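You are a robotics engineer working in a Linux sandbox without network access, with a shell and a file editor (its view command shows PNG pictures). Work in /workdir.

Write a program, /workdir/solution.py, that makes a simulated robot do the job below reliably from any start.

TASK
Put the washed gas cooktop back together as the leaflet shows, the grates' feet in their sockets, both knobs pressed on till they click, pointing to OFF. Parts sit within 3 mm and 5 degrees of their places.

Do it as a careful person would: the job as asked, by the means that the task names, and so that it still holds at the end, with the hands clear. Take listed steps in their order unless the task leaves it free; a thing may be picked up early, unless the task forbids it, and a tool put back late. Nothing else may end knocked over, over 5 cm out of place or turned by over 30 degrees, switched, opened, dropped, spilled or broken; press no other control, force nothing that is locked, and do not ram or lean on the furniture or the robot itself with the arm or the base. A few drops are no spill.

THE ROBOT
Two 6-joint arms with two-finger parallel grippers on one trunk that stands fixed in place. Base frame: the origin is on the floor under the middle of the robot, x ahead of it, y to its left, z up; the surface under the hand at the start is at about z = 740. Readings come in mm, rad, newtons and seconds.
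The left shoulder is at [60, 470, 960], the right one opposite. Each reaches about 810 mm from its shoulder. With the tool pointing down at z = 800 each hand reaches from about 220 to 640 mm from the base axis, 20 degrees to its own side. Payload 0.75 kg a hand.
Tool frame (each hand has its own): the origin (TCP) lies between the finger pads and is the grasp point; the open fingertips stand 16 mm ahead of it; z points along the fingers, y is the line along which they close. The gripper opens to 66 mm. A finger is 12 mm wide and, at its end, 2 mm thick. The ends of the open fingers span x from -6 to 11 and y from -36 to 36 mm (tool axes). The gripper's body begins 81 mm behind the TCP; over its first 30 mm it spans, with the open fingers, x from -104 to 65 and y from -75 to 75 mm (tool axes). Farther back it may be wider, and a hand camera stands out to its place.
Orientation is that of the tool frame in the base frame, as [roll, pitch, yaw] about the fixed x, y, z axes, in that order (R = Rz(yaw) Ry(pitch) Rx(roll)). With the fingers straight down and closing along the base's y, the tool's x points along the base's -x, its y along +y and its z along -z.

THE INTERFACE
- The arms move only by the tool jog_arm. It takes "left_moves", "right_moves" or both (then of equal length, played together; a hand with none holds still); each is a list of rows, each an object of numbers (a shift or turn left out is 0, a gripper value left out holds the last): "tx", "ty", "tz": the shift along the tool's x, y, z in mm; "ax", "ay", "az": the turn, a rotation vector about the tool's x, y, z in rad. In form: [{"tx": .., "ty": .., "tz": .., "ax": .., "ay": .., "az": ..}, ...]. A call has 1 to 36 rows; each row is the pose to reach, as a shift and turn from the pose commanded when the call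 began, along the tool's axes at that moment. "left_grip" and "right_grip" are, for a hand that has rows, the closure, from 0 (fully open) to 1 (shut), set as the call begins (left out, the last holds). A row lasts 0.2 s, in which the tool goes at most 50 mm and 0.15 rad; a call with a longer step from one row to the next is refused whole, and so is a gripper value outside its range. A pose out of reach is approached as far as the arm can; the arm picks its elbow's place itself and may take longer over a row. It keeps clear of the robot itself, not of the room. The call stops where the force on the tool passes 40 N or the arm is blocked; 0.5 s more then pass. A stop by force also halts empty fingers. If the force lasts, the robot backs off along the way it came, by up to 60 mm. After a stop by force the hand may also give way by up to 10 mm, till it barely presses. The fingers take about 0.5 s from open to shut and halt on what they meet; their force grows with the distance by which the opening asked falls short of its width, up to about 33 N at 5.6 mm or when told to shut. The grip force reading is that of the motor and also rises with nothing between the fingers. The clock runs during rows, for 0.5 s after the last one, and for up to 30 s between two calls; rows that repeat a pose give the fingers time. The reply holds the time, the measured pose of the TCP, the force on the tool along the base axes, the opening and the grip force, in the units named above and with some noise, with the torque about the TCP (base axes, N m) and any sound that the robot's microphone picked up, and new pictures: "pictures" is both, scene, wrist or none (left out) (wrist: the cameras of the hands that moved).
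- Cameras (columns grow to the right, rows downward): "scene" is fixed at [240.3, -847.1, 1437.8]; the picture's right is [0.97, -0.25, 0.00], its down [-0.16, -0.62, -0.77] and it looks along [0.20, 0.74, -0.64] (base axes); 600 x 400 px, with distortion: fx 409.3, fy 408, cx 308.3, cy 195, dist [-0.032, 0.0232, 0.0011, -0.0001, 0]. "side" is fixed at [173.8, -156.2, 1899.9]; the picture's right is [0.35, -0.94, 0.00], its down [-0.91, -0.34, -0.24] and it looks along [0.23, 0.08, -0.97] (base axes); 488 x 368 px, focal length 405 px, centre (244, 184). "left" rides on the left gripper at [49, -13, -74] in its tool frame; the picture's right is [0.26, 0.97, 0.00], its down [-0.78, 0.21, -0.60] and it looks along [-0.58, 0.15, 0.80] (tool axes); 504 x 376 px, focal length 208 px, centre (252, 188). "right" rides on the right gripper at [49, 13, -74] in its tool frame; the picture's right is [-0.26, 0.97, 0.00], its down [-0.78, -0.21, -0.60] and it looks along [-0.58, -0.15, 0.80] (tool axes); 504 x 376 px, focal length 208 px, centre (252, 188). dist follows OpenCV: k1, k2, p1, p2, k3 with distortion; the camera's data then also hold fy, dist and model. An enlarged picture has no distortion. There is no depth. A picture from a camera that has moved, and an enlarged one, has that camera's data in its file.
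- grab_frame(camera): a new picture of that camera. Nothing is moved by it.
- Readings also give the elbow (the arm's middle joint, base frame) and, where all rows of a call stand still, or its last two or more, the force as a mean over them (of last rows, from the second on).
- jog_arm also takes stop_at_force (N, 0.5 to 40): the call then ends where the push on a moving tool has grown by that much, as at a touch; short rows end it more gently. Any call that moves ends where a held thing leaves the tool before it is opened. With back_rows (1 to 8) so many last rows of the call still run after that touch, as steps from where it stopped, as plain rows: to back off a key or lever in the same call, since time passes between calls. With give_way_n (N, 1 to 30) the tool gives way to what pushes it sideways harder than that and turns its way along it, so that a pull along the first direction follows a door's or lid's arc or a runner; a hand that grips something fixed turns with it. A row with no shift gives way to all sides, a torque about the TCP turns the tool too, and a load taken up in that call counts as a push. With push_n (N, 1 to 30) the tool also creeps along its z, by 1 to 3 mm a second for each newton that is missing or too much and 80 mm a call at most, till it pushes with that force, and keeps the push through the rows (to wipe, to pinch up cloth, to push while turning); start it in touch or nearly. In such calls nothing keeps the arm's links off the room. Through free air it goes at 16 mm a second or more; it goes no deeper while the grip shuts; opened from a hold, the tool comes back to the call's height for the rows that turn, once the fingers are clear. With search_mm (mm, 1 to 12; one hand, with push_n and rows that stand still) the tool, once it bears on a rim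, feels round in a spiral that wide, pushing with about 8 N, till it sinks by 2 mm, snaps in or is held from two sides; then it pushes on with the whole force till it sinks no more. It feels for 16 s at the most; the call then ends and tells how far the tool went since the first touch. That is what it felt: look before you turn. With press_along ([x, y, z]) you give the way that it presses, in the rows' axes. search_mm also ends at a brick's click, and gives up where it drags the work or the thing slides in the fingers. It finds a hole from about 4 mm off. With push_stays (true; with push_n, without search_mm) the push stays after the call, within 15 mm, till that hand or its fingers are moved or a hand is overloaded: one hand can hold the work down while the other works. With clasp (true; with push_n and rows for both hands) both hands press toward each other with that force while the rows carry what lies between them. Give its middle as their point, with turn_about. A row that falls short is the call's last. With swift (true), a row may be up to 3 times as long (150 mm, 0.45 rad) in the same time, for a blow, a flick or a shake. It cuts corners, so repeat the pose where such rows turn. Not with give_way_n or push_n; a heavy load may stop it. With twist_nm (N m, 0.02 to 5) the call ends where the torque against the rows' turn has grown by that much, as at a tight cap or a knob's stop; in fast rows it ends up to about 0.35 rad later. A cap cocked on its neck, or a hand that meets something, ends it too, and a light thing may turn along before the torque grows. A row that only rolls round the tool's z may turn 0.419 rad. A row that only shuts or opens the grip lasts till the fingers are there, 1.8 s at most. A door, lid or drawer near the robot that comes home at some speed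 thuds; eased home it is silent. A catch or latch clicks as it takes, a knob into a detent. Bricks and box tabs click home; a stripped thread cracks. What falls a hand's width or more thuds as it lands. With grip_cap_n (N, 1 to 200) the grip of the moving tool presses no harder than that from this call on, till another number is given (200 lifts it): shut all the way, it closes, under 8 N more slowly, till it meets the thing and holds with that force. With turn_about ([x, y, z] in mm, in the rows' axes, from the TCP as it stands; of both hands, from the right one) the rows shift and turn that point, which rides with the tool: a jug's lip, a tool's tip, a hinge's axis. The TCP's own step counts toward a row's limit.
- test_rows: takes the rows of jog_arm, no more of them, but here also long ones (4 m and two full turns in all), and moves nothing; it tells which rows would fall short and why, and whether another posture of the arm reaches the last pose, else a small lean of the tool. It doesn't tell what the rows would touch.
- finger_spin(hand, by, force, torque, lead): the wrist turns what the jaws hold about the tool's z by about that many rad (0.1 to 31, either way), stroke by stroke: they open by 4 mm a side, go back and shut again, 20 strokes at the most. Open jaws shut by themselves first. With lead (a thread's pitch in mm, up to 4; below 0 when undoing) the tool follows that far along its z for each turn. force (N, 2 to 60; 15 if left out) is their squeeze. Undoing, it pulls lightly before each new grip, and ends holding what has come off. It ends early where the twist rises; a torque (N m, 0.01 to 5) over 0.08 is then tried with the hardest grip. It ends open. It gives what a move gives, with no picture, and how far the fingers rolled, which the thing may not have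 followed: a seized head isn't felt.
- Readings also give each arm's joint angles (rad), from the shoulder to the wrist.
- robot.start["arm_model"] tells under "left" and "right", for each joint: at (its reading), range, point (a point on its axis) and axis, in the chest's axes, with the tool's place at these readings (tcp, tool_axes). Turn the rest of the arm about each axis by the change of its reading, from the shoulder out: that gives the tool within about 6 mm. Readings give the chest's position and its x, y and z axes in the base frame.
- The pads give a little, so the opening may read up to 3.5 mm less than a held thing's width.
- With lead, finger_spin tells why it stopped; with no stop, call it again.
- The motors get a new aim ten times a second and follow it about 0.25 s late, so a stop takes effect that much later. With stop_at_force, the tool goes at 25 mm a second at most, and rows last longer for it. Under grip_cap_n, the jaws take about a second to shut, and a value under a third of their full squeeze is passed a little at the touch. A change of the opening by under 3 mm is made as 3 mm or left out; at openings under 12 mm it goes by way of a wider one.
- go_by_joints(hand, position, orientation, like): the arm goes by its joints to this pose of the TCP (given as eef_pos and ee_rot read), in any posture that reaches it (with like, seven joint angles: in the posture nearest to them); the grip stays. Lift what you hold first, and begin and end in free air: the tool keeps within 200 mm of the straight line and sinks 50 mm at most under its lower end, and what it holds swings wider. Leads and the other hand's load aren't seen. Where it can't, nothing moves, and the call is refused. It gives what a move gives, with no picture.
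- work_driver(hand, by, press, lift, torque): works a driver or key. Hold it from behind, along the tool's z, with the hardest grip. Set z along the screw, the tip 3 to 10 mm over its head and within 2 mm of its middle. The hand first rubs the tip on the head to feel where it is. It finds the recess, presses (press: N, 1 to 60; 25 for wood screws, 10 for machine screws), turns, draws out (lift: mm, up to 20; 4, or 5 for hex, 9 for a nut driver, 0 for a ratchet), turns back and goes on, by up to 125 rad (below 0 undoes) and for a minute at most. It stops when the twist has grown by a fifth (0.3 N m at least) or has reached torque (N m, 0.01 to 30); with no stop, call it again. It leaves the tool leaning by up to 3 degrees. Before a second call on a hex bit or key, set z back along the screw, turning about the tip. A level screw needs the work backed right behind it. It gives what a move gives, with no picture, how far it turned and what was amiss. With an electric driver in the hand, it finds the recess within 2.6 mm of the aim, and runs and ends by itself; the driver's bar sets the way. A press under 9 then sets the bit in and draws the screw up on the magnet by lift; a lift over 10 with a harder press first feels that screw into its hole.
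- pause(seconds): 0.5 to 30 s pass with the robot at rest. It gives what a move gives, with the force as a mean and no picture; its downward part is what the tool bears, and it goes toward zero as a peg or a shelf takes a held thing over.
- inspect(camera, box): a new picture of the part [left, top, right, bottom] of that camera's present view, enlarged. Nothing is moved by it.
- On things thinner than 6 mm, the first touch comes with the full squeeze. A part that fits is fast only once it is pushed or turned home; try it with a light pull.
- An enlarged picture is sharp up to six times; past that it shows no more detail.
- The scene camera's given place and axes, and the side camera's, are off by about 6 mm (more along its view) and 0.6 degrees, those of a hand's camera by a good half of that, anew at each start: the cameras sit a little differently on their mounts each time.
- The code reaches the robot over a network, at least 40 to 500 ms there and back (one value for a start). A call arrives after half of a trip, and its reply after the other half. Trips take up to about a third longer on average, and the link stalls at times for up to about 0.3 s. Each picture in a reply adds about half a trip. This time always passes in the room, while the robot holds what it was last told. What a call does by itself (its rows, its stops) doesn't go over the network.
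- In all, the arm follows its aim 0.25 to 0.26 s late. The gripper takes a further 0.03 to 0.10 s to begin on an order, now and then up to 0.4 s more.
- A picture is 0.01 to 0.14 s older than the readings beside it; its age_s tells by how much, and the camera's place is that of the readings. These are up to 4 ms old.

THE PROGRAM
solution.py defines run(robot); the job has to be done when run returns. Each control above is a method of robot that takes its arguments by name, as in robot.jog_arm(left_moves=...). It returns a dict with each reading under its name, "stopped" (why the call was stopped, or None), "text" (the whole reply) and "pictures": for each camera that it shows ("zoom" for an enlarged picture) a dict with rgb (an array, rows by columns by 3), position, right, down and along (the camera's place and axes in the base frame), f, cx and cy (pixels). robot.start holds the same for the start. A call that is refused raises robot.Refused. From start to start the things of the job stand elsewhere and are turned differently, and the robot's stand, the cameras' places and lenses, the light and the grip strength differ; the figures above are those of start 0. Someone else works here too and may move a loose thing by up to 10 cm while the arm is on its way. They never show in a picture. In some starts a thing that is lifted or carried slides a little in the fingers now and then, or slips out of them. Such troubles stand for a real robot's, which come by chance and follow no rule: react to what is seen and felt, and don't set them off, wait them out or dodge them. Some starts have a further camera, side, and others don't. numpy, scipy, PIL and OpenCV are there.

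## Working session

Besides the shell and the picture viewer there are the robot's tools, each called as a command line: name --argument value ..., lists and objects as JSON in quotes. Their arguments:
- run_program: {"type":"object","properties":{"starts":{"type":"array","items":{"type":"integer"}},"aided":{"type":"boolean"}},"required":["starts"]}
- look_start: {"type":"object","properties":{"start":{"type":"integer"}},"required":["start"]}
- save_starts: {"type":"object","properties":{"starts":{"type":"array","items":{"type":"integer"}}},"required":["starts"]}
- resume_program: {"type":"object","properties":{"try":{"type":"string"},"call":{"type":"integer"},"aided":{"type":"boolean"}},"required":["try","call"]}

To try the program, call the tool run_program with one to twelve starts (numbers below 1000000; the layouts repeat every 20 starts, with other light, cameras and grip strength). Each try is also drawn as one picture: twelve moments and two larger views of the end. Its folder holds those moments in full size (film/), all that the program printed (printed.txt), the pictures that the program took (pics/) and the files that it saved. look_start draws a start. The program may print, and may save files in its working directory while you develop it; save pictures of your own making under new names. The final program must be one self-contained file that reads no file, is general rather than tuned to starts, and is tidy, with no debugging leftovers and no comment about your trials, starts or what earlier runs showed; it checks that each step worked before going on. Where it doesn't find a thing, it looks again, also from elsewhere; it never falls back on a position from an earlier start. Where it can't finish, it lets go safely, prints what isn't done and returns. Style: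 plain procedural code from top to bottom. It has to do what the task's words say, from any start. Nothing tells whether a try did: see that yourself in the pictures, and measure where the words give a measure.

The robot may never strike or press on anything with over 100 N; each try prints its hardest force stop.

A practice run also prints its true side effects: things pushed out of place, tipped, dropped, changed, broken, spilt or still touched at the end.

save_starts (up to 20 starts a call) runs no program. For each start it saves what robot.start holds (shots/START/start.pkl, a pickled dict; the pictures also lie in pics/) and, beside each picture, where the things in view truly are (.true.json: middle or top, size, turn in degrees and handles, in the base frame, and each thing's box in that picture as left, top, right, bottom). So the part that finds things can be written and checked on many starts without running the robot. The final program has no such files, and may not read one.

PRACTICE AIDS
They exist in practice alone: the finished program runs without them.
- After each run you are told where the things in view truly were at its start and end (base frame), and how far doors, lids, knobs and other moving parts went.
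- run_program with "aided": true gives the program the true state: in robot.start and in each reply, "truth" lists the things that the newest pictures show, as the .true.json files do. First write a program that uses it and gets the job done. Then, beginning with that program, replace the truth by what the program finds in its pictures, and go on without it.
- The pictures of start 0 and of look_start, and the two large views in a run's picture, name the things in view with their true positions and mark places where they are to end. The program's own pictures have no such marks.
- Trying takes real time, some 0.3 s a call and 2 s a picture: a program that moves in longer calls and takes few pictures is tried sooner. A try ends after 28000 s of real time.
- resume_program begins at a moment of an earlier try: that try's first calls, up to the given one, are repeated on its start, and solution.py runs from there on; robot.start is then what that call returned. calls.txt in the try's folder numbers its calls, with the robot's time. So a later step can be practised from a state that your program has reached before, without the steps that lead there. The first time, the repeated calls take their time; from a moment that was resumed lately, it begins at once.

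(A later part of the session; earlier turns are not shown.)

```bash
cd /workdir && grep -v -E "rgb|seen" runs/017_start1/trace.txt | awk '/^large burner head/{f=1} f' | grep -v "^    top" | cut -c1-120 | sed 's/  */ /g'
```

```text
large burner head left left 0.1 14.0 (0, 0, 58) True t 288.6
 look 0.92 [0.2 0.2 1. ] [-0.1 -0.2 -0. ]
 look 0.95 [ 0.2 -0.3 0. ] [-0.1 -0.1 -0. ]
 look 0.97 [ 0.4 -0.3 0.1] [-0.1 -0.4 -0. ]
 grip [-0.3 -0.1 -0.6] 57.0
 held 0.17 0.96 [-0.7 0.2 -0.1] [-0.2 -0.2 0. ] 57.0
 held 0.99 0.99 [ 0.3 0. -0.3] [ 0.2 0.3 -0. ] 57.0
 held 0.91 0.95 57.0
 at [-3.6 -1.8 87.6] [ 0.2 0.5 -0.2] [-8.9 4.1 -2.1]
 held 0.86 0.88 57.0
 at [-1.4 -1.1 36.2] [ 0.3 0. -0.2] [ 1. -1.6 0.1]
 held 1.0 1.0 57.0
 at [-0.5 -0. 16.9] [-0.4 0.3 -0. ] [-3.4 0.8 -0.9]
 held 0.51 0.93 [0.1 0.1 0.3] [ 0.4 1.2 -0.1] 57.0
 at [-0.5 0.1 -0.7] [-0.5 1.4 0.1] [-1.1 -0.4 3.3]
 placed 0.75 [ 0.2 0.6 -1.6] [-0. 0.4 -0. ]
small burner head right left 6.65 26.0 (0, 0, 44) True t 370.6
 look 0.95 [-1.4 -2.5 1.6] [ 0.1 -0. 0. ]
 look 1.0 [ 0.1 -0. 0.2] [ 0.1 0. -0. ]
 look 0.97 [ 0. -0.5 -0.2] [ 0. -0.2 0. ]
 grip [-0.9 0.3 -0.8] 43.4
 held 0.46 1.0 [-0.2 1.3 -0.1] [-0.3 0.2 0.2] 43.4
 held 0.89 0.96 [-0. 0.4 0.3] [-0.5 -0.4 0.3] 43.4
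 held 1.0 0.98 43.4
 at [ -1. -0. 106.2] [ 0. -1. -0.1] [-10.6 7.6 -4. ]
 held 0.98 0.98 43.4
 at [-1.8 0. 34.5] [-0.1 0.1 0.1] [ 0.4 -0.4 1.5]
 held 1.0 1.0 43.4
 at [-1.1 -0.1 20.4] [ 0.2 0.3 -0.1] [-6.1 4.3 -0.9]
 held 0.75 0.86 43.4
 at [ 0.1 0.4 -0.5] [-0.4 -0.3 -0.2] [ 5.5 -3.6 5.5]
 placed 0.95 [-0.5 0.3 -1. ] [-0. 0.2 -0. ]
large burner cap left left 0.21 6.0 (0, 0, 58) True t 452.5
 look 0.97 [ 0.5 -0.1 -0.1] [-0. -0.1 -0. ]
 look 0.05 [-17.1 17.4 -3.7] [5.6 5.1 0.2]
TROUBLE the large burner cap is not where it was
large burner cap left left 0.31 6.0 (0, 0, 58) True t 467.7
 look 0.95 [ 0.3 0.5 -0.6] [-0. -0. -0.]
 look 0.97 [ 0.1 -0.3 -0.3] [-0.1 -0.1 0. ]
 look 0.96 [ 0.2 -0.2 -0.2] [-0. -0.1 0. ]
 grip [ 0.7 -0.2 0.6] 57.0
 held 0.13 0.92 [-0.9 0.4 -0.4] [-0.2 -0.1 0. ] 57.0
 held 0.96 0.97 [-0.1 0. 0.2] [ 0.1 -0.3 -0. ] 57.0
 held 0.65 0.79 [-0.8 0.9 -0.5] [ 2. 4.2 -0.1] 57.0
 at [-0.1 -1.5 88.7] [-1.7 4.2 -0.1] [-10.8 4.4 -3.4]
 held 0.61 0.64 57.0
 at [-2.6 0.4 18. ] [-0.4 1. 0.2] [ 6.7 -2.4 -0.9]
 held 0.61 0.65 57.0
 at [-0.7 0.4 14.6] [ 0.1 0.3 -0.2] [ 2.9 -1.7 0.4]
 held 0.43 0.78 [ 0.8 -0.9 0.3] [-1.1 -4.2 0.1] 57.0
 at [-0. 0.2 3.4] [ 1.2 -4.7 0.1] [ 0.9 0.1 14.4]
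 placed 0.91 [-0.3 -0.2 0.4] [ 0.3 -0.1 -0. ]
small burner cap right left 3.62 26.0 (0, 0, 44) True t 537.2
 look 0.97 [ 0.8 -0.3 0.5] [ 0. -0.1 -0. ]
 look 0.98 [ 0.3 0.2 -0.2] [ 0.1 -0.3 -0. ]
 look 0.91 [-0.1 -0.2 -0.2] [ 0. -0.2 -0. ]
 grip [-0.4 -0.1 -0.1] 42.8
 held 0.31 0.98 [-0.8 -1.1 -0.2] [-0. -0.2 0. ] 42.8
 held 0.98 0.98 [-0.1 -0. 0.1] [ 0.2 -0. -0.1] 42.8
 held 0.86 0.86 42.8
 at [ -0.9 -1.3 106.6] [ 0.2 -1.3 -0.2] [-9.7 7.7 -3.4]
 held 0.71 0.72 42.8
 at [-1. -1.4 31.8] [-0. -0.2 -0.2] [ 1.4 -0.3 2.2]
 held 0.47 0.53 42.8
 at [-1.2 -0.4 9.2] [ 0. 0.4 -0.1] [ 2.3 -1.6 1.1]
 held 0.37 0.88 [0. 0. 0.9] [-0.9 -2.4 0.5] 43.1
 at [0.8 0.3 1.5] [ 0.8 -2.8 -0. ] [ 7. -6. 10.3]
 placed 0.95 [0.2 0.2 0.3] [ 0.1 -0.3 -0. ]
pan grate left left 0.01 10.0 (52.5, 0, 57) True t 599.2
 look 1.0 [0.2 1.1 0.6] [0.1 0.1 0.1]
 look 1.0 [ 0.3 -0. -0.4] [ 0.1 -0.1 -0. ]
 look 0.96 [-0.2 0. 0.3] [0. 0.1 0.1]
 grip [ 0.2 -0.1 -0.3] 56.7
 held 0.67 0.96 [-0.8 0.1 0.2] [-0.1 -0. -0. ] 56.7
 held 0.49 0.97 [-1.6 -0. 0.2] [-0. -1.7 -0.1] 56.7
 held 0.94 0.94 56.7
 at [-2.8 2.2 83.9] [0.3 0.7 0.1] [-9.3 4.5 -6.5]
 held 0.92 0.93 56.7
 at [-2.8 1.4 27.4] [ 0.2 0.6 -0.4] [ 1.4 -0.8 -2.1]
 held 0.9 0.92 56.7
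 at [-0.9 1.2 15.8] [ 0.3 0.3 -0. ] [ 2.1 -0.2 -1.6]
 held 0.85 0.85 56.7
 at [-0. 0.9 -0.3] [-0.1 -0.1 0. ] [ 0.6 -0.4 1.3]
 placed 0.88 [-0.3 1. -0.3] [-0. 0. 0.]
pan grate right right 10.2 50.0 (52.5, 0, 57) True t 669.9
 look 1.0 [0.6 6. 2.1] [0.2 0.1 0.3]
 look 0.99 [ 0.3 -0.3 -0.1] [-0. -0.1 0.1]
 look 0.98 [-0. 0. -0.] [-0. -0. -0.1]
 grip [-0.1 -0.6 0.5] 56.7
 held 0.62 0.95 [-0.4 0.6 0.9] [-0. -0.1 0.1] 56.7
 held 0.38 0.98 [-2.4 0.3 3.4] [-0.3 -4.5 0.1] 56.7
 ! 701 [] stopped in row 5 (right hand): the arm was blocked; the commanded pose is now the measured one
TROUBLE the right arm was stopped on its way: stopped in row 5 (right hand): the arm was blocked; the commanded pose is 
pan grate right right 10.76 50.0 (52.5, 0, 57) True t 710.3
 look 1.0 [-0.1 2.8 1.1] [0.4 0.1 0.3]
 look 1.0 [ 0.4 -0.2 0. ] [-0. -0. 0.1]
 look 1.0 [ 0. -0.1 -0. ] [ 0.1 -0.1 -0.1]
 grip [-0.8 -0.3 0.3] 56.7
 held 0.84 0.94 [-0.6 0.1 1.2] [ 0.1 -0.1 0.1] 56.7
 ! 749 [] stopped in row 8 (right hand): the arm was blocked; the commanded pose is now the measured one
 held 0.43 0.96 [-2.7 0.1 3.4] [-0.2 -4.6 -0.1] 56.7
 ! 751 [] stopped in row 6 (right hand): the arm was blocked; the commanded pose is now the measured one
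TROUBLE the right arm was stopped on its way: stopped in row 6 (right hand): the arm was blocked; the commanded pose is 
pan grate right right 11.15 50.0 (52.5, 0, 57) True t 760.3
 look 0.97 [-1.6 1.3 0.3] [-0.4 0.3 0.1]
 look 0.92 [0.6 0.7 0.1] [ 0. -0.1 0.1]
 look 0.92 [0. 0. 0.2] [ 0.1 0. -0.1]
 grip [-0.5 -0.6 -1.2] 56.7
 held 0.71 0.94 [-0.2 -0.6 0.8] [-0. -0. -0.1] 56.7
 held 0.8 0.96 [-0.5 -0. 0.5] [ 0.1 -0.7 -0. ] 56.7
 held 0.93 0.95 56.7
 at [-13.1 7.3 75.3] [ 1.1 1.3 -0.4] [-14. -9.3 -5.8]
 held 0.88 0.9 56.7
 at [-7.4 3.2 13.4] [ 1.4 1.7 -0.6] [-7.8 -6.7 -3.7]
 held 0.87 0.9 56.7
 at [-7.3 3.2 13.4] [ 1.3 1.6 -0.6] [-7.8 -6.7 -3.7]
 held 0.78 0.8 56.7
 at [-0.5 0.5 0.1] [0. 0.3 0.1] [-1.3 -2.3 -0.2]
 placed 0.83 [-1.1 1.1 -0.2] [0.3 0.2 0.3]
burner knob left left 4.02 2.0 (0, 0, 14) True t 821.5
 look 0.96 [ 0.3 4.6 -7.1] [-0.4 0.1 0.6]
 look 0.98 [ 0.4 -0.6 -0.7] [-0.4 0.3 -0.1]
 look 0.9 [0.1 0.2 0.3] [-0. 0.1 0.4]
 grip [0.1 0.6 1.2] 14.3
 held 0.88 0.92 [-0.2 -0.1 -0.2] [0.2 0.3 0.8] 14.3
 held 1.0 1.0 [-0.1 -0. -0.2] [ 0.1 -0.4 0.2] 14.3
 held 0.98 0.98 14.3
 at [ 0. 0.3 91.7] [-0.2 0.1 -0.3] [ 1.5 -0.7 2.9]
 held 0.86 0.9 14.3
 at [-0.4 -0.2 44. ] [-0.2 0.1 -0.4] [ 1. -0.8 1.4]
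 held 0.97 0.95 14.3
 at [-1.1 0.5 25.5] [0.1 0.1 0. ] [ 2.1 -0.6 1.9]
 held 0.93 0.93 14.3
 at [-0.1 -0.1 0.7] [-0.1 0.2 -0. ] [ 0.1 -1.6 2.5]
 press 10 [ 4.2 -1.8 14.3] [-0.6 0.2 -0. ]
 press 15 [ 6. -3. 17.5] [-0.6 0.1 0.1]
 ! 898 ['heard: snap'] None
 press 20 [10. -2.9 21.4] [-1.3 0.4 0.8]
 placed 1.0 [ 0.4 -0.1 -1.6] [-0.2 -0.7 0.1]
burner knob right right 9.88 2.0 (0, 0, 14) False t 903.2
 look 0.96 [ 2. 0.7 -1.1] [ 0.1 -0.5 -0.7]
 look 0.97 [-0.3 0.3 0.6] [0.3 0.2 0.9]
 look 1.0 [0.2 0.2 0.1] [-0. 0.2 0.2]
 grip [0.4 0.2 0.3] 14.3
 held 0.3 1.0 [-0.9 -0.6 0.3] [0. 0.1 0.2] 14.3
 held 1.0 1.0 [-0. 0. 0.1] [-0. 0.2 0.2] 14.3
 held 1.0 1.0 14.3
 at [ 0.4 1.1 93.9] [ 0.3 0.1 -0. ] [2.1 1.2 1.6]
 held 0.97 0.97 14.3
 at [ 0.4 2.4 26.5] [ 0.4 0.1 -0.1] [2.4 1.6 2. ]
 held 0.97 0.97 14.3
 at [ 0.5 -1.6 5.7] [-0.1 -0.1 -0.1] [0.9 1.4 1.7]
 held 1.0 1.0 14.3
 at [-0.2 -0.5 0.4] [ 0. -0. -0.] [-2.7 -4.3 1.8]
burner knob right left 0.26 10.0 (0, 0, 14) True t 969.8
 look 1.0 [ 0.3 -0.6 -1.5] [-0.1 -0.2 0.2]
 look 0.99 [0.1 0.1 0.3] [-0.2 -0. -0.2]
 look 1.0 [ 0. -0.1 0.1] [-0.1 0.1 -0.1]
 grip [ 0. -0.2 -0.4] 14.3
 held 0.16 1.0 [-0.7 0.8 -0.4] [-0. 0.6 -0.3] 14.3
 held 1.0 1.0 [-0. 0. 0.] [-0.1 0.1 -0.2] 14.3
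 held 0.97 0.98 14.3
 at [-4. 0.2 86. ] [ 0.1 0.7 -0.3] [-1.6 0.7 1.3]
 held 0.97 0.97 14.3
 at [-3.1 -0.5 41.9] [-0. 0.5 -0.1] [ 1.5 -0.9 1.7]
 held 0.94 0.94 14.3
 at [-2.1 -0.2 28.7] [ 0.2 0.4 -0.4] [-2. 2.8 1.7]
 held 0.98 0.98 14.3
 at [-0. 0.1 0.4] [0. 0.1 0.1] [0.9 0.1 2.6]
 press 10 [ 6.6 -4.3 15.7] [-0.4 0.2 0.2]
 press 15 [ 14.4 -10.5 18.8] [-0.4 0.1 0.3]
 ! 1043 ['heard: snap'] None
 press 20 [ 17.2 -13.8 22.6] [-0.8 0.6 1.4]
 placed 1.0 [ 0.3 0.1 -1.3] [-0.2 -0.5 0.3]
```

```bash
cd /workdir && wc -l dev/c*.py dev/dbg.py && cat build.sh
```

```text
   68 dev/c1.py
  218 dev/c2.py
  339 dev/c3.py
  184 dev/c4.py
  342 dev/c5.py
   12 dev/cook.py
   24 dev/dbg.py
 1187 total
cd /workdir; cat dev/c1.py dev/c2.py dev/c3.py dev/c4.py dev/c5.py dev/dbg.py $* > solution.py
```

```bash
cd /workdir && cat dev/c1.py dev/c2.py
```

```text
"""Puts the washed two-burner gas cooktop back together, in the leaflet's order.

Both arms first calibrate themselves on the cooktop with their hand cameras. Each
part is then found, gripped, measured in the fingers, steered onto its place and
checked there. Lengths are in mm, angles in rad, poses are 4 x 4 matrices.
"""
import cv2
import numpy as np
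from numpy.linalg import inv, norm
from scipy.ndimage import map_coordinates
from scipy.optimize import least_squares
from scipy.spatial.transform import Rotation


class Trouble(Exception):
    """A step did not work."""


# ---------------------------------------------------------------- poses


def frame(rot=np.eye(3), at=(0, 0, 0)):
    pose = np.eye(4)
    pose[:3, :3], pose[:3, 3] = rot, at
    return pose


def shift(x=0, y=0, z=0):
    return frame(at=(x, y, z))


def turn(x=0, y=0, z=0):
    return frame(cv2.Rodrigues(np.array([x, y, z], float))[0])


def to_step(pose):
    return np.r_[pose[:3, 3], Rotation.from_matrix(pose[:3, :3]).as_rotvec()]


def nudged(pose, step):
    """The pose shifted and turned in place, along the base axes."""
    return frame(turn(*step[3:])[:3, :3] @ pose[:3, :3], pose[:3, 3] + step[:3])


def gap(a, b):
    """The step, along the base axes, that leads from pose b to pose a."""
    return to_step(frame(a[:3, :3] @ b[:3, :3].T, a[:3, 3] - b[:3, 3]))


def moved(pose, points):
    return np.asarray(points, float) @ pose[:3, :3].T + pose[:3, 3]


def heading_of(pose):
    return np.arctan2(pose[1, 0], pose[0, 0])


def lean_of(pose):
    return np.arccos(np.clip(pose[2, 2], -1, 1))


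def tool_at(at, heading, lean):
    """The tool pointing down, leaning forward along the heading, its camera behind."""
    return shift(*at) @ turn(z=heading) @ turn(y=np.pi - lean)


def wrap(angle, period=2 * np.pi):
    return (angle + period / 2) % period - period / 2


# ---------------------------------------------------------------- arms

JOINTS = [0, 1, 3, 4, 5, 6]
AXES = (2, 1, 1, 2, 1, 2)
WAIST, SHOULDER, ELBOW, TWIST, WRIST, ROLL = range(6)
ROW_KEYS = ("tx", "ty", "tz", "ax", "ay", "az")
OPEN = 66.0
STRETCH = 596.0
SAG = np.array([0, 0.010, 0.006, 0, 0, 0])
STIFFNESS = np.array([43, 265, 227, 10.4, 37, 10.4]) * 1000


def new_arm(robot, name):
    """An arm's record. Its joint angles are counted so that both arms are alike."""
    model, side = robot.start["arm_model"][name], 1 if name == "left" else -1
    chain = np.array([model["point"][1], model["point"][3], model["point"][5], model["tcp"]])
    upper, forearm, hand = norm(np.diff(chain, axis=0), axis=1)
    crook = np.arccos((chain[1, 2] - chain[0, 2]) / upper) - model["at"][1]
    lens = np.array([[0.256 * side, 0.9667, 0], [-0.7759, 0.2055 * side, -0.5964],
                     [-0.5765, 0.1527 * side, 0.8027]])
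    mount = frame(Rotation.from_matrix(lens.T).as_matrix(), (48.7, -12.9 * side, -73.7))
    arm = dict(
        robot=robot, name=name, side=side, links=(0, upper, forearm, 0, hand, 0),
        shoulder=chain[0] + [0, 0, round(robot.start["chest position"][2], -1)],
        signs=np.array([-side, 1, 1, -side, 1, -side]), zero=np.array([0, crook, -crook, 0, 0, 0]),
        told_mount=mount, mount=mount, offset=np.zeros(6), held=None, anchored=False)
    limits = np.array(model["range"])[JOINTS].T + arm["zero"]
    arm["lowest"], arm["highest"] = limits[0] + 0.03, limits[1] - 0.03
    read(arm, robot.start)
    arm["aim"] = arm["q"].copy()
    return arm


def forward(arm, q):
    """The tool's pose and the Jacobian at these joint angles."""
    pose, axes, points = shift(*arm["shoulder"]), [], []
    for axis, angle, length in zip(AXES, q, arm["links"]):
        axes.append(pose[:3, axis])
        points.append(pose[:3, 3])
        pose = pose @ turn(*np.eye(3)[axis] * angle) @ shift(z=length)
    return pose, np.vstack([np.cross(axes, pose[:3, 3] - points).T, np.transpose(axes)])


def joints_for(arm, pose):
    """The joint angles for a pose, elbow up and wrist bent down; a stretched arm if it is too far."""
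    _, upper, forearm, _, hand, _ = arm["links"]
    wrist = pose[:3, 3] - hand * pose[:3, 2] - arm["shoulder"]
    waist = np.arctan2(wrist[1], wrist[0])
    elbow = np.arccos(np.clip((wrist @ wrist - upper ** 2 - forearm ** 2) / (2 * upper * forearm), -1, 1))
    shoulder = (np.arctan2(norm(wrist[:2]), wrist[2])
                - np.arctan2(forearm * np.sin(elbow), upper + forearm * np.cos(elbow)))
    rest = ((turn(z=waist) @ turn(y=shoulder + elbow)).T @ pose)[:3, :3]
    return np.array([waist, shoulder, elbow, np.arctan2(rest[1, 2], rest[0, 2]), lean_of(rest),
                     np.arctan2(rest[2, 1], -rest[2, 0])])


def note_pose(arm, told, q):
    """Keeps the joint angles near q that give the pose which the robot tells."""
    scale = np.array([1, 1, 1, 200, 200, 200])
    for _ in range(2):
        now, jac = forward(arm, q)
        jac = jac * scale[:, None]
        q = q + np.linalg.solve(jac.T @ jac + 900 * np.eye(6), jac.T @ (gap(told, now) * scale))
    arm["q"] = q


def read(arm, reply):
    name = arm["name"]
    told = frame(Rotation.from_euler("xyz", reply[name + "_ee_rot"]).as_matrix(), reply[name + "_eef_pos"])
    note_pose(arm, told, np.array(reply[name + "_joint angles"])[JOINTS] * arm["signs"] + arm["zero"])
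    arm["opening"] = reply[name + "_opening"]
    arm["force"] = np.array(reply[name + "_wrist_force"])
    return reply


def tool_pose(arm):
    """Where the tool truly is, by the calibration."""
    return forward(arm, arm["q"] + arm["offset"])[0]


def anchor(arm):
    """In free air: gives the arm an absolute aim, so that later rows count from a known pose."""
    pose = forward(arm, arm["aim"])[0]
    like = np.insert((arm["aim"] - arm["zero"]) * arm["signs"], 2, 0)
    read(arm, arm["robot"].go_by_joints(
        hand=arm["name"], position=pose[:3, 3].tolist(), like=like.tolist(),
        orientation=Rotation.from_matrix(pose[:3, :3]).as_euler("xyz").tolist()))
    arm["anchored"] = True


def send(arm, aims, grip=None, **options):
    """Plays these joint aims, one a row, and returns the last reply."""
    name = arm["name"]
    if grip is not None:
        options[name + "_grip"] = float(grip)
    for first in range(0, len(aims), 36):
        part = aims[first:first + 36]
        back = inv(forward(arm, arm["aim"])[0])
        rows = [dict(zip(ROW_KEYS, to_step(back @ forward(arm, q)[0]).tolist())) for q in part]
        reply = read(arm, arm["robot"].jog_arm(**{name + "_moves": rows}, **options))
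        arm["aim"] = (arm["q"] if reply["stopped"] else part[-1]).copy()
        arm["anchored"] = arm["anchored"] and not reply["stopped"]
        logged(arm, part[-1], reply)
        if arm["held"] and arm["opening"] < arm["empty"]:
            raise Trouble("the %s has slipped out of the fingers" % arm["held"]["name"])
        if reply["stopped"]:
            break
    return reply


def steps_between(arm, first, last, pace):
    """Joint aims from first to last, at most pace mm a row."""
    probes = [forward(arm, first + (last - first) * k / 2)[0] for k in range(3)]
    steps = np.array([gap(a, b) for a, b in zip(probes, probes[1:])])
    rows = 2 * max(norm(steps[:, :3], axis=1).max() / pace, norm(steps[:, 3:], axis=1).max() / 0.13)
    return list(np.linspace(first, last, int(rows) + 2)[1:])


def drive(arm, path, pace=40, **options):
    """Goes through these true joint angles, leading the shoulder by what its friction costs."""
    aims, shoulder, aim = [], arm["q"][SHOULDER], arm["aim"]
    for goal in path:
        goal = goal - arm["offset"]
        new = goal - SAG
        if goal[SHOULDER] < shoulder:
            new[SHOULDER] -= 0.018 + 0.018 * np.sin(goal[SHOULDER])
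        aims += steps_between(arm, aim, new, pace)
        shoulder, aim = goal[SHOULDER], new
    return send(arm, aims + aims[-1:], **options)


def to_polar(arm, pose):
    """A pose as the wrist's bearing, radius and height and the tool's heading, roll and lean."""
    wrist = pose[:3, 3] - arm["links"][WRIST] * pose[:3, 2] - arm["shoulder"]
    bearing = np.arctan2(wrist[1], wrist[0])
    upright = turn(z=-bearing) @ pose @ turn(y=np.pi)
    return np.r_[bearing, norm(wrist[:2]), wrist[2], Rotation.from_matrix(upright[:3, :3]).as_euler("ZXY")]


def from_polar(arm, polar):
    rot = Rotation.from_euler("ZXY", polar[3:]).as_matrix()
    return (shift(*arm["shoulder"]) @ turn(z=polar[0]) @ frame(rot, (polar[1], 0, polar[2]))
            @ turn(y=np.pi) @ shift(z=arm["links"][WRIST]))


def glide(arm, *goals, pace=20, **options):
    """Takes the tool through these poses, swinging about the shoulder."""
    last, path = to_polar(arm, tool_pose(arm)), []
    for goal in goals:
        polar = to_polar(arm, goal)
        count = int(norm((polar - last) * [last[1] + 100, 1, 1, 180, 180, 180]) / pace) + 1
        path += [joints_for(arm, from_polar(arm, p)) for p in np.linspace(last, polar, count + 1)[1:]]
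        last = polar
    return drive(arm, path, pace=min(45, pace + 20), **options)


def raised(arm, pose, height, radius=STRETCH):
    """The pose lifted, and drawn in towards the shoulder as far as that needs."""
    polar = to_polar(arm, shift(z=height) @ pose)
    polar[1] = min(polar[1], radius, np.sqrt(STRETCH ** 2 - polar[2] ** 2))
    return from_polar(arm, polar)


def miss(arm, goal, point):
    return gap(goal @ shift(*point), tool_pose(arm) @ shift(*point))


def steer(arm, error, point, **options):
    """Makes one small step of a point of the tool.

    The shoulder, which sticks hard, is only ever lowered. Rocking the wrist a
    little makes the arm take up steps that are otherwise too small for it.
    """
    now, jac = forward(arm, arm["q"] + arm["offset"])
    jac[:3] += np.cross(jac[3:].T, now[:3, :3] @ point).T
    scale, damping = np.array([1, 1, 1, 60, 60, 150]), np.array([5.0, 25, 25, 3, 3, 3])
    jac *= scale[:, None]
    step = np.linalg.solve(jac.T @ jac + np.diag(damping ** 2), jac.T @ (error * scale))
    if step[SHOULDER] < 0:
        damping[SHOULDER] = 1e5
        step = np.linalg.solve(jac.T @ jac + np.diag(damping ** 2), jac.T @ (error * scale))
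    aim = arm["aim"] + step
    if step[SHOULDER] > 0.001:
        aim[SHOULDER] = max(aim[SHOULDER], arm["q"][SHOULDER] + step[SHOULDER] - 0.02)
    rocking = [aim + 0.006 * np.eye(6)[ROLL], aim] * 5
    return send(arm, steps_between(arm, arm["aim"], aim, 12) + rocking + [aim], **options)


def settle(arm, goal, point=(0, 0, 0), within=0.7, height=1.0, tries=10):
    """Works a point of the tool down onto its place in the goal pose. Returns what is left."""
    for _ in range(tries):
        error = miss(arm, goal, point)
        if norm(error[:2]) < within and abs(error[2]) < height and abs(error[5]) < 0.008:
            break
        steer(arm, error * 0.75, point)
    return miss(arm, goal, point)


def descend(arm, goal, point=(0, 0, 0), step=10):
    """Lowers the tool towards a pose, correcting its course at each step, until it is there or borne up."""
    lag, error = 0, miss(arm, goal, point)
    while error[2] < -step / 3 and lag < 11:
        down, before = min(-error[2], step), error[2]
        steer(arm, np.r_[0.7 * error[:2], -down, 0.7 * error[3:]], point)
        error = miss(arm, goal, point)
        lag = max(0, lag + down - (error[2] - before))
    return lag < 11


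def relax(arm):
    """Ends any push: aims the arm at where it is."""
    return send(arm, steps_between(arm, arm["aim"], arm["q"] - SAG, 12) + [arm["q"] - SAG])


def set_grip(arm, opening, rows=4, **options):
    return send(arm, [arm["aim"]] * rows, grip=1 - opening / OPEN, **options)
```

```bash
cd /workdir && cat dev/c3.py
```

```text
# ---------------------------------------------------------------- shapes
# A shape is a list of convex pieces. A piece's tone names the colour mixes in one of
# which it is darker than what lies round it; pieces with no tone only hide things.

TABLE, DECK = 740.0, 802.0
BURNERS = {"left": (-100, 30), "right": (100, 30)}
VALVES = {"left": (-100, -97), "right": (100, -97)}
FOOT = 77.0
SAT = 10
SHINY = [(0.4, 0.4, 0.4), (-0.4, -0.4, -0.4)]
TONES = {"black": [(1, 0, 0)], "grey": [(0.33, 0.33, 0.33)], "white": [(0, 0, -1)], "brass": [(0, -0.6, 1)],
         "red": [(-0.6, 1, 0)], "steel": [(1, 0, -1), *SHINY], "hole": [(-1, 0, 1), *SHINY]}


def piece(points, tone=None, solid=True, keep=None, spacing=4):
    return dict(points=np.array(points, float), tone=tone, solid=solid, keep=keep, spacing=spacing)


def lathe(profile, at=(0, 0), count=60):
    angles = np.arange(count) * 2 * np.pi / count
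    return np.vstack([np.c_[at[0] + r * np.cos(angles), at[1] + r * np.sin(angles), np.full(count, z)]
                      for r, z in profile])


def block(low, high, rounding=0):
    ways = lathe([(np.cos(a), np.sin(a)) for a in np.radians(np.arange(-82.5, 90, 15))], count=24)
    ways = moved(turn(z=np.radians(7.5)), ways)
    corners = np.where(ways > 0, np.array(high) - rounding, np.array(low) + rounding)
    return np.unique(corners + rounding * ways, axis=0)


def cooktop_shape():
    shape = [piece(block((-200, -125, -60), (200, 125, 0), 5), "white", False, lambda p: p[:, 2] > -8, 12)]
    for side, (u, v) in BURNERS.items():
        for a, b in ((-1, -1), (-1, 1), (1, -1), (1, 1)):
            shape.append(piece(lathe([(9.35, 0), (9.35, 6.4), (9.05, 6.7)], (u + a * FOOT, v + b * FOOT), 36), "grey"))
        shape.append(piece(lathe([(19, 0), (19, 20), (17, 22)], (u, v)), "grey"))
        shape.append(piece(lathe([(9, 0), (9, 2)], VALVES[side], 36), "grey"))
        shape.append(piece(lathe([(3, 0), (3, 20), (1.5, 22)], VALVES[side], 12)))
    return shape


def finger_shape(opening):
    blade = [(8.91, -0.43, 14.92), (-0.87, -0.43, 14.73), (8.91, 1.32, 14.92), (-0.87, 1.32, 14.73),
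             (20.8, 2.4, -45), (20.8, 28.1, -45), (-26.1, 6.6, -55), (-26.1, 10, -55)]
    root = np.vstack([lathe([(13, -1), (13, 34)], count=16)[:, [0, 2, 1]] + [21, 0, -58],
                      block((-28, 0, -75), (28, 34, -60))])
    shape = []
    for side in (-1, 1):
        shape.append(piece((np.array(blade) + [0, opening / 2, 0]) * [1, side, 1], "black",
                           keep=lambda p: p[:, 2] > np.where(p[:, 0] > 3, -25, -45)))
        shape.append(piece((root + [0, opening / 2, 0]) * [1, side, 1]))
    return shape


COOKTOP = cooktop_shape()


# ---------------------------------------------------------------- seeing


def photo(arm):
    """A picture from the arm's camera, with its true pose and the fingers blanked out."""
    told = arm["robot"].grab_frame(camera=arm["name"])["pictures"][arm["name"]]
    axes = Rotation.from_matrix(np.c_[told["right"], told["down"], told["along"]]).as_matrix()
    note_pose(arm, frame(axes, told["position"]) @ inv(arm["told_mount"]), arm["q"])
    picture = dict(rgb=told["rgb"], smooth=cv2.GaussianBlur(np.float32(told["rgb"]), (0, 0), 0.8), f=told["f"],
                   centre=np.array([told["cx"], told["cy"]]), q=arm["q"], pose=tool_pose(arm) @ arm["mount"],
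                   hidden=np.zeros(told["rgb"].shape[:2], np.uint8))
    return hiding(picture, [(finger_shape(arm["opening"]), tool_pose(arm))])


def pixels(picture, seen):
    return seen[..., :2] / np.maximum(seen[..., 2:], 3) * picture["f"] + picture["centre"]


def hiding(picture, things, margin=4):
    """The picture with these (shape, pose) pairs blanked out."""
    hidden = np.zeros_like(picture["hidden"])
    for shape, pose in things:
        for part in shape:
            seen = moved(inv(picture["pose"]) @ pose, part["points"])
            if seen[:, 2].max() > 3:
                cv2.fillConvexPoly(hidden, cv2.convexHull(pixels(picture, seen).astype(np.int32)), 1)
    return dict(picture, hidden=picture["hidden"] | cv2.dilate(hidden, np.ones((2 * margin + 1,) * 2, np.uint8)))


def colours_at(picture, spots):
    at = [spots[..., 1] - 0.5, spots[..., 0] - 0.5]
    return np.stack([map_coordinates(picture["smooth"][..., k], at, order=1, mode="nearest") for k in range(3)], -1)


def outline(picture, shape, pose):
    """Points on the shape's visible outlines: their pieces, places in the shape, pixels and normals."""
    view, found, covers = inv(picture["pose"]) @ pose, [np.zeros((0, 8))], []
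    for index, part in enumerate(shape):
        seen = moved(view, part["points"])
        if seen[:, 2].min() < 8:
            continue
        flat = pixels(picture, seen)
        first = cv2.convexHull(flat.astype(np.float32), returnPoints=False).ravel()
        second = np.roll(first, -1)
        edges = flat[second] - flat[first]
        lengths = norm(edges, axis=1) + 1e-9
        normals, ends = np.c_[edges[:, 1], -edges[:, 0]] / lengths[:, None], np.cumsum(lengths)
        if part["solid"]:
            covers.append((index, normals, (flat[first] * normals).sum(1)))
        if part["tone"]:
            along = np.arange(0.5, ends[-1], np.clip(ends[-1] / 12, 2, part["spacing"]))
            edge = np.searchsorted(ends, along)
            share = ((along - ends[edge]) / lengths[edge] + 1)[:, None]
            near, far = seen[first[edge], 2:], seen[second[edge], 2:]
            true_share = share * near / (share * near + (1 - share) * far)
            places = part["points"][first[edge]] * (1 - true_share) + part["points"][second[edge]] * true_share
            rows = np.c_[np.full(len(edge), index), places, flat[first[edge]] + share * edges[edge], normals[edge]]
            found.append(rows[part["keep"](places)] if part["keep"] else rows)
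    rows = np.vstack(found)
    rows = rows[((rows[:, 4:6] > 4) & (rows[:, 4:6] < np.array(picture["hidden"].shape[::-1]) - 4)).all(1)]
    rows = rows[picture["hidden"][rows[:, 5].astype(int), rows[:, 4].astype(int)] == 0]
    solid = np.array([part["solid"] for part in shape])
    for index, normals, levels in covers:
        outside = (rows[:, 4:6] @ normals.T - levels).max(1) > 1.2
        rows = rows[outside | (rows[:, 0] == index) | ~solid[rows[:, 0].astype(int)]]
    return rows[:, 0].astype(int), rows[:, 1:4], rows[:, 4:6], rows[:, 6:]


def find_edges(picture, tones, spots, normals, reach):
    """How far out along each normal the picture's edge lies, and how strong it is."""
    out = np.arange(-reach - 1, reach + 1.01, 0.5)
    across = np.array([-1, 0, 1])[:, None, None, None] * (normals[:, None, ::-1] * [-1, 1])
    colours = colours_at(picture, spots[:, None] + out[:, None] * normals[:, None] + across).mean(0)
    change, out, each = colours[:, 2:] - colours[:, :-2], out[1:-1], np.arange(len(spots))
    slope = np.zeros(change.shape[:2])
    for tone in set(tones):
        slope[tones == tone] = (change[tones == tone] @ np.transpose(TONES[tone])).max(2)
    peaks = np.where((slope[:, 1:-1] >= slope[:, :-2]) & (slope[:, 1:-1] >= slope[:, 2:]), slope[:, 1:-1], 0)
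    best = np.argmax(peaks / (abs(peaks) + SAT) * (1 - 0.5 * (out[1:-1] / reach) ** 2), 1) + 1
    before, peak, after = slope[each, best - 1], slope[each, best], slope[each, best + 1]
    fine = np.clip(0.5 * (before - after) / np.minimum(before - 2 * peak + after, -1e-6), -1, 1)
    return out[best] + 0.5 * fine, peaks[each, best - 1]


def fit(pictures, shape, start, slack, reaches=(10, 6, 4, 3)):
    """Moves a shape from its start pose until its outlines lie on the pictures' edges.

    slack tells how far it may well be off, as a step. Returns the pose and the share
    of the outlines that have an edge under them.
    """
    pose, prior = start, np.diag(1 / np.square(slack))
    for reach in reaches:
        matches, count = [], 0
        for picture in pictures:
            parts, places, spots, normals = outline(picture, shape, pose)
            if len(parts):
                offs, strengths = find_edges(picture, np.array([shape[k]["tone"] for k in parts]), spots, normals, reach)
                good, count = strengths > 3, count + len(parts)
                matches.append((picture, places[good], (spots + offs[:, None] * normals)[good], normals[good]))
        if count < 12:
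            return start, 0.0
        for sharpness in (2, 3, 4, 6):
            slopes, errors = [], []
            for picture, places, edges, normals in matches:
                seen = moved(inv(picture["pose"]) @ pose, places)
                errors.append(((edges - pixels(picture, seen)) * normals).sum(1))
                pull = np.c_[normals, -(normals * seen[:, :2]).sum(1) / seen[:, 2]] * picture["f"] / seen[:, 2:]
                pull = pull @ picture["pose"][:3, :3].T
                slopes.append(np.c_[pull, np.cross(places @ pose[:3, :3].T, pull)])
            slopes, errors = np.vstack(slopes), np.concatenate(errors)
            weights = 1 / (1 + (errors / max(0.7, reach / sharpness)) ** 2) ** 2
            pose = nudged(pose, np.linalg.solve(slopes.T @ (slopes * weights[:, None]) + prior,
                                                slopes.T @ (weights * errors) - prior @ gap(pose, start)))
    return pose, (abs(errors) < 1).sum() / count


def directions(image, blur):
    """The image's slopes, cut down to about unit length at clear edges."""
    image = cv2.GaussianBlur(image, (0, 0), blur)
    slopes = np.array([cv2.Sobel(image, cv2.CV_32F, 1, 0), cv2.Sobel(image, cv2.CV_32F, 0, 1)]) / 8
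    return slopes / (norm(slopes, axis=0) + 8 / blur)


def slid(picture, shape, pose, reach=25):
    """The pose swung about the camera to where the outlines best meet the picture's edges."""
    parts, _, spots, normals = outline(picture, shape, pose)
    if not len(parts):
        return pose
    margins = (0, 0), (0, 0), (reach, reach), (reach, reach)
    fields = {tone: np.pad([directions(picture["smooth"] @ np.float32(mix), 1.2) for mix in TONES[tone]], margins)
              for tone in {shape[k]["tone"] for k in parts}}
    votes = 0
    for k, (u, v), normal in zip(parts, spots.astype(int), normals):
        window = fields[shape[k]["tone"]][:, :, v:v + 2 * reach + 1, u:u + 2 * reach + 1]
        votes = votes + np.maximum(0, np.tensordot(normal, window, (0, 1)).max(0)) ** 2
    move = np.array(np.unravel_index(votes.argmax(), votes.shape))[::-1] - reach
    old, new = (np.r_[(spots.mean(0) + m - picture["centre"]) / picture["f"], 1] for m in (0, move))
    return picture["pose"] @ turn(*np.cross(old / norm(old), new / norm(new))) @ inv(picture["pose"]) @ pose


def best_of(fits):
    return max(fits, key=lambda found: found[1])


def refit(picture, shape, expected, slack, reach=25):
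    """The best fit of a shape that may be some way off its expected pose, also nearer or farther."""
    middle = slid(picture, shape, expected, reach)
    ray = middle[:3, 3] - picture["pose"][:3, 3]
    fits = [fit([picture], shape, start, slack) for start in (expected, middle)]
    for share in (-0.03, 0, 0.03):
        start = slid(picture, shape, shift(*share * ray) @ middle, 5)
        fits.append(fit([picture], shape, start, slack, (3, 3, 2.5)))
    return best_of(fits)


def candidates(picture, shape, base, level, headings, count):
    """Likely poses of a shape that stands at height base, from a plan view cut at level above it."""
    cell, reach = 2.0, 480
    corner = picture["pose"][:2, 3] + 150 * picture["pose"][:2, 2] - reach
    ticks = (np.arange(2 * reach / cell) + 0.5) * cell
    ground = np.dstack([*np.meshgrid(corner[0] + ticks, corner[1] + ticks), np.full((len(ticks),) * 2, base + level)])
    seen = moved(inv(picture["pose"]), ground)
    at = np.float32(pixels(picture, seen) - 0.5)
    shown = (cv2.remap(1 - picture["hidden"], at, None, cv2.INTER_NEAREST) > 0) & (seen[..., 2] > 20)
    shown = cv2.erode(np.uint8(shown), np.ones((3, 3), np.uint8))
    tones = {part["tone"] for part in shape} - {None}
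    plan = cv2.remap(picture["smooth"], at, None, cv2.INTER_LINEAR)
    fields = {tone: np.float32(directions(plan @ np.float32(TONES[tone][0]), 1.5) * shown) for tone in tones}
    half = int(max(norm(part["points"][:, :2], axis=1).max() for part in shape) / cell) + 6
    above = dict(pose=shift(z=-1e5), f=1e5 / cell, centre=np.array([half + 0.5] * 2),
                 hidden=np.zeros((2 * half + 1,) * 2, np.uint8))
    votes = np.zeros((len(headings), *shown.shape), np.float32)
    for vote, heading in zip(votes, headings):
        parts, _, spots, normals = outline(above, shape, turn(z=heading))
        for tone in tones:
            mine = np.array([shape[k]["tone"] == tone for k in parts])
            for axis in (0, 1):
                stamp = np.zeros(above["hidden"].shape, np.float32)
                np.add.at(stamp, tuple(spots[mine, ::-1].astype(int).T), normals[mine, axis] / len(parts))
                vote += cv2.filter2D(fields[tone][axis], -1, stamp, borderType=cv2.BORDER_CONSTANT)
    best, poses = votes.max(0), []
    while len(poses) < count and best.max() > 0.15:
        v, u = np.unravel_index(best.argmax(), best.shape)
        poses.append(shift(*ground[v, u, :2], base) @ turn(z=headings[votes[:, v, u].argmax()]))
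        cv2.circle(best, (int(u), int(v)), 12, 0, -1)
    return poses


# ---------------------------------------------------------------- calibration

LOOSE = (12, 12, 12, 0.05, 0.05, 0.05)
CALIBRATION_VIEWS = ((400, 130, 1030, -35, 0), (440, 120, 930, 0, 5), (440, 140, 930, -80, 5),
                     (520, 110, 900, -35, 25), (470, 40, 930, -45, 15), (400, 160, 920, -20, 20))


def view_pose(arm, view):
    """A view given for the left arm, in mm and degrees, as a pose of this arm."""
    x, y, z, heading, lean = view
    return tool_at((x, y * arm["side"], z), np.radians(heading) * arm["side"], np.radians(lean))


def park(arm):
    travel(arm, view_pose(arm, (280, 500, 1080, 0, 10)))


def travel(arm, goal, floor=930):
    """Takes the hand to a pose with the tool above floor on the way, drawn in where it swings far."""
    start = tool_pose(arm)
    far = norm(start[:2, 3] - goal[:2, 3]) > 120
    ways = [raised(arm, pose, max(0, floor - pose[2, 3]), radius)
            for pose, radius in ((start, STRETCH), (start, 440), (goal, 440), (goal, STRETCH))]
    reply = glide(arm, *(ways if far else ways[::3]), goal, pace=28)
    if reply["stopped"]:
        raise Trouble("the %s arm was stopped on its way: %s" % (arm["name"], reply["stopped"]))
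    if not arm["anchored"]:
        anchor(arm)


def sight_fingers(arm):
    """Finds from the fingers' outlines how the camera truly sits on the hand."""
    mounts = []
    for opening in (20, OPEN):
        set_grip(arm, opening)
        picture, fingers = photo(arm), finger_shape(arm["opening"])
        picture["hidden"][:] = 0
        pose, score = fit([picture], fingers, slid(picture, fingers, tool_pose(arm)), (6, 6, 6, 0.01, 0.01, 0.01))
        if score > 0.5:
            mounts.append(inv(pose) @ picture["pose"])
            arm["mount"] = nudged(mounts[0], gap(mounts[-1], mounts[0]) / 2)
    arm["mount_slack"] = 0.4 if mounts else 4


def sight_cooktop(picture, expected=None):
    """The cooktop's pose as this picture shows it, or None."""
    tries = [] if expected is None else [slid(picture, COOKTOP, expected)]
    for search in (False, True):
        if search:
            tries = candidates(picture, COOKTOP, DECK, 3, np.radians(np.arange(-120, -59, 3)), 4)
        fits = [fit([picture], COOKTOP, pose, LOOSE, (12, 8, 5, 3, 3)) for pose in tries]
        pose, score = max(fits, key=lambda f: f[1], default=(None, 0))
        if score > 0.65:
            return pose
    return None


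def calibrate(world):
    """Finds the cooktop, the joints' zero errors and the cameras' mounts, all from views of the cooktop."""
    arms, sights = world["arms"], []
    for index, arm in enumerate(arms):
        pose = None
        for view in CALIBRATION_VIEWS:
            travel(arm, view_pose(arm, view))
            if "mount_slack" not in arm:
                sight_fingers(arm)
            picture = photo(arm)
            found = sight_cooktop(picture, pose)
            keep("cal", picture, hand=index, found=found, mount=arm["mount"], aim=arm["aim"])
            if found is not None:
                pose = found
                sights.append((index, picture["q"], inv(picture["pose"]) @ pose))
        park(arm)
        if sum(sight[0] == index for sight in sights) < 3:
            raise Trouble("the %s camera does not find the cooktop" % arm["name"])

    def errors(x):
        cooktop, out = shift(x[24], x[25], DECK) @ turn(z=x[26]), []
        for index, q, seen in sights:
            arm, own = arms[index], x[12 * index:12 * index + 12]
            camera = forward(arm, q + own[:6])[0] @ nudged(arm["mount"], own[6:])
            out.append(gap(cooktop @ inv(seen), camera) / np.repeat([0.4, 0.0013], 3))
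        slacks = [np.r_[[0.04] * 6, [arm["mount_slack"]] * 3, [0.005] * 3] for arm in arms]
        return np.r_[np.ravel(out), x[:24] / np.ravel(slacks)]

    x = least_squares(errors, np.r_[np.zeros(24), pose[:2, 3], heading_of(pose)], x_scale="jac").x
    x = least_squares(errors, x, x_scale="jac", loss="soft_l1", f_scale=2).x
    for arm, own in zip(arms, x[:24].reshape(2, 12)):
        arm["offset"], arm["mount"] = own[:6], nudged(arm["mount"], own[6:])
    world["cooktop"] = shift(x[24], x[25], DECK) @ turn(z=x[26])
    trace("calibrated", len(sights), np.degrees(x[:6]), np.degrees(x[12:18]), x[24:26], np.degrees(x[26]), np.sqrt(np.mean(errors(x) ** 2)))
```

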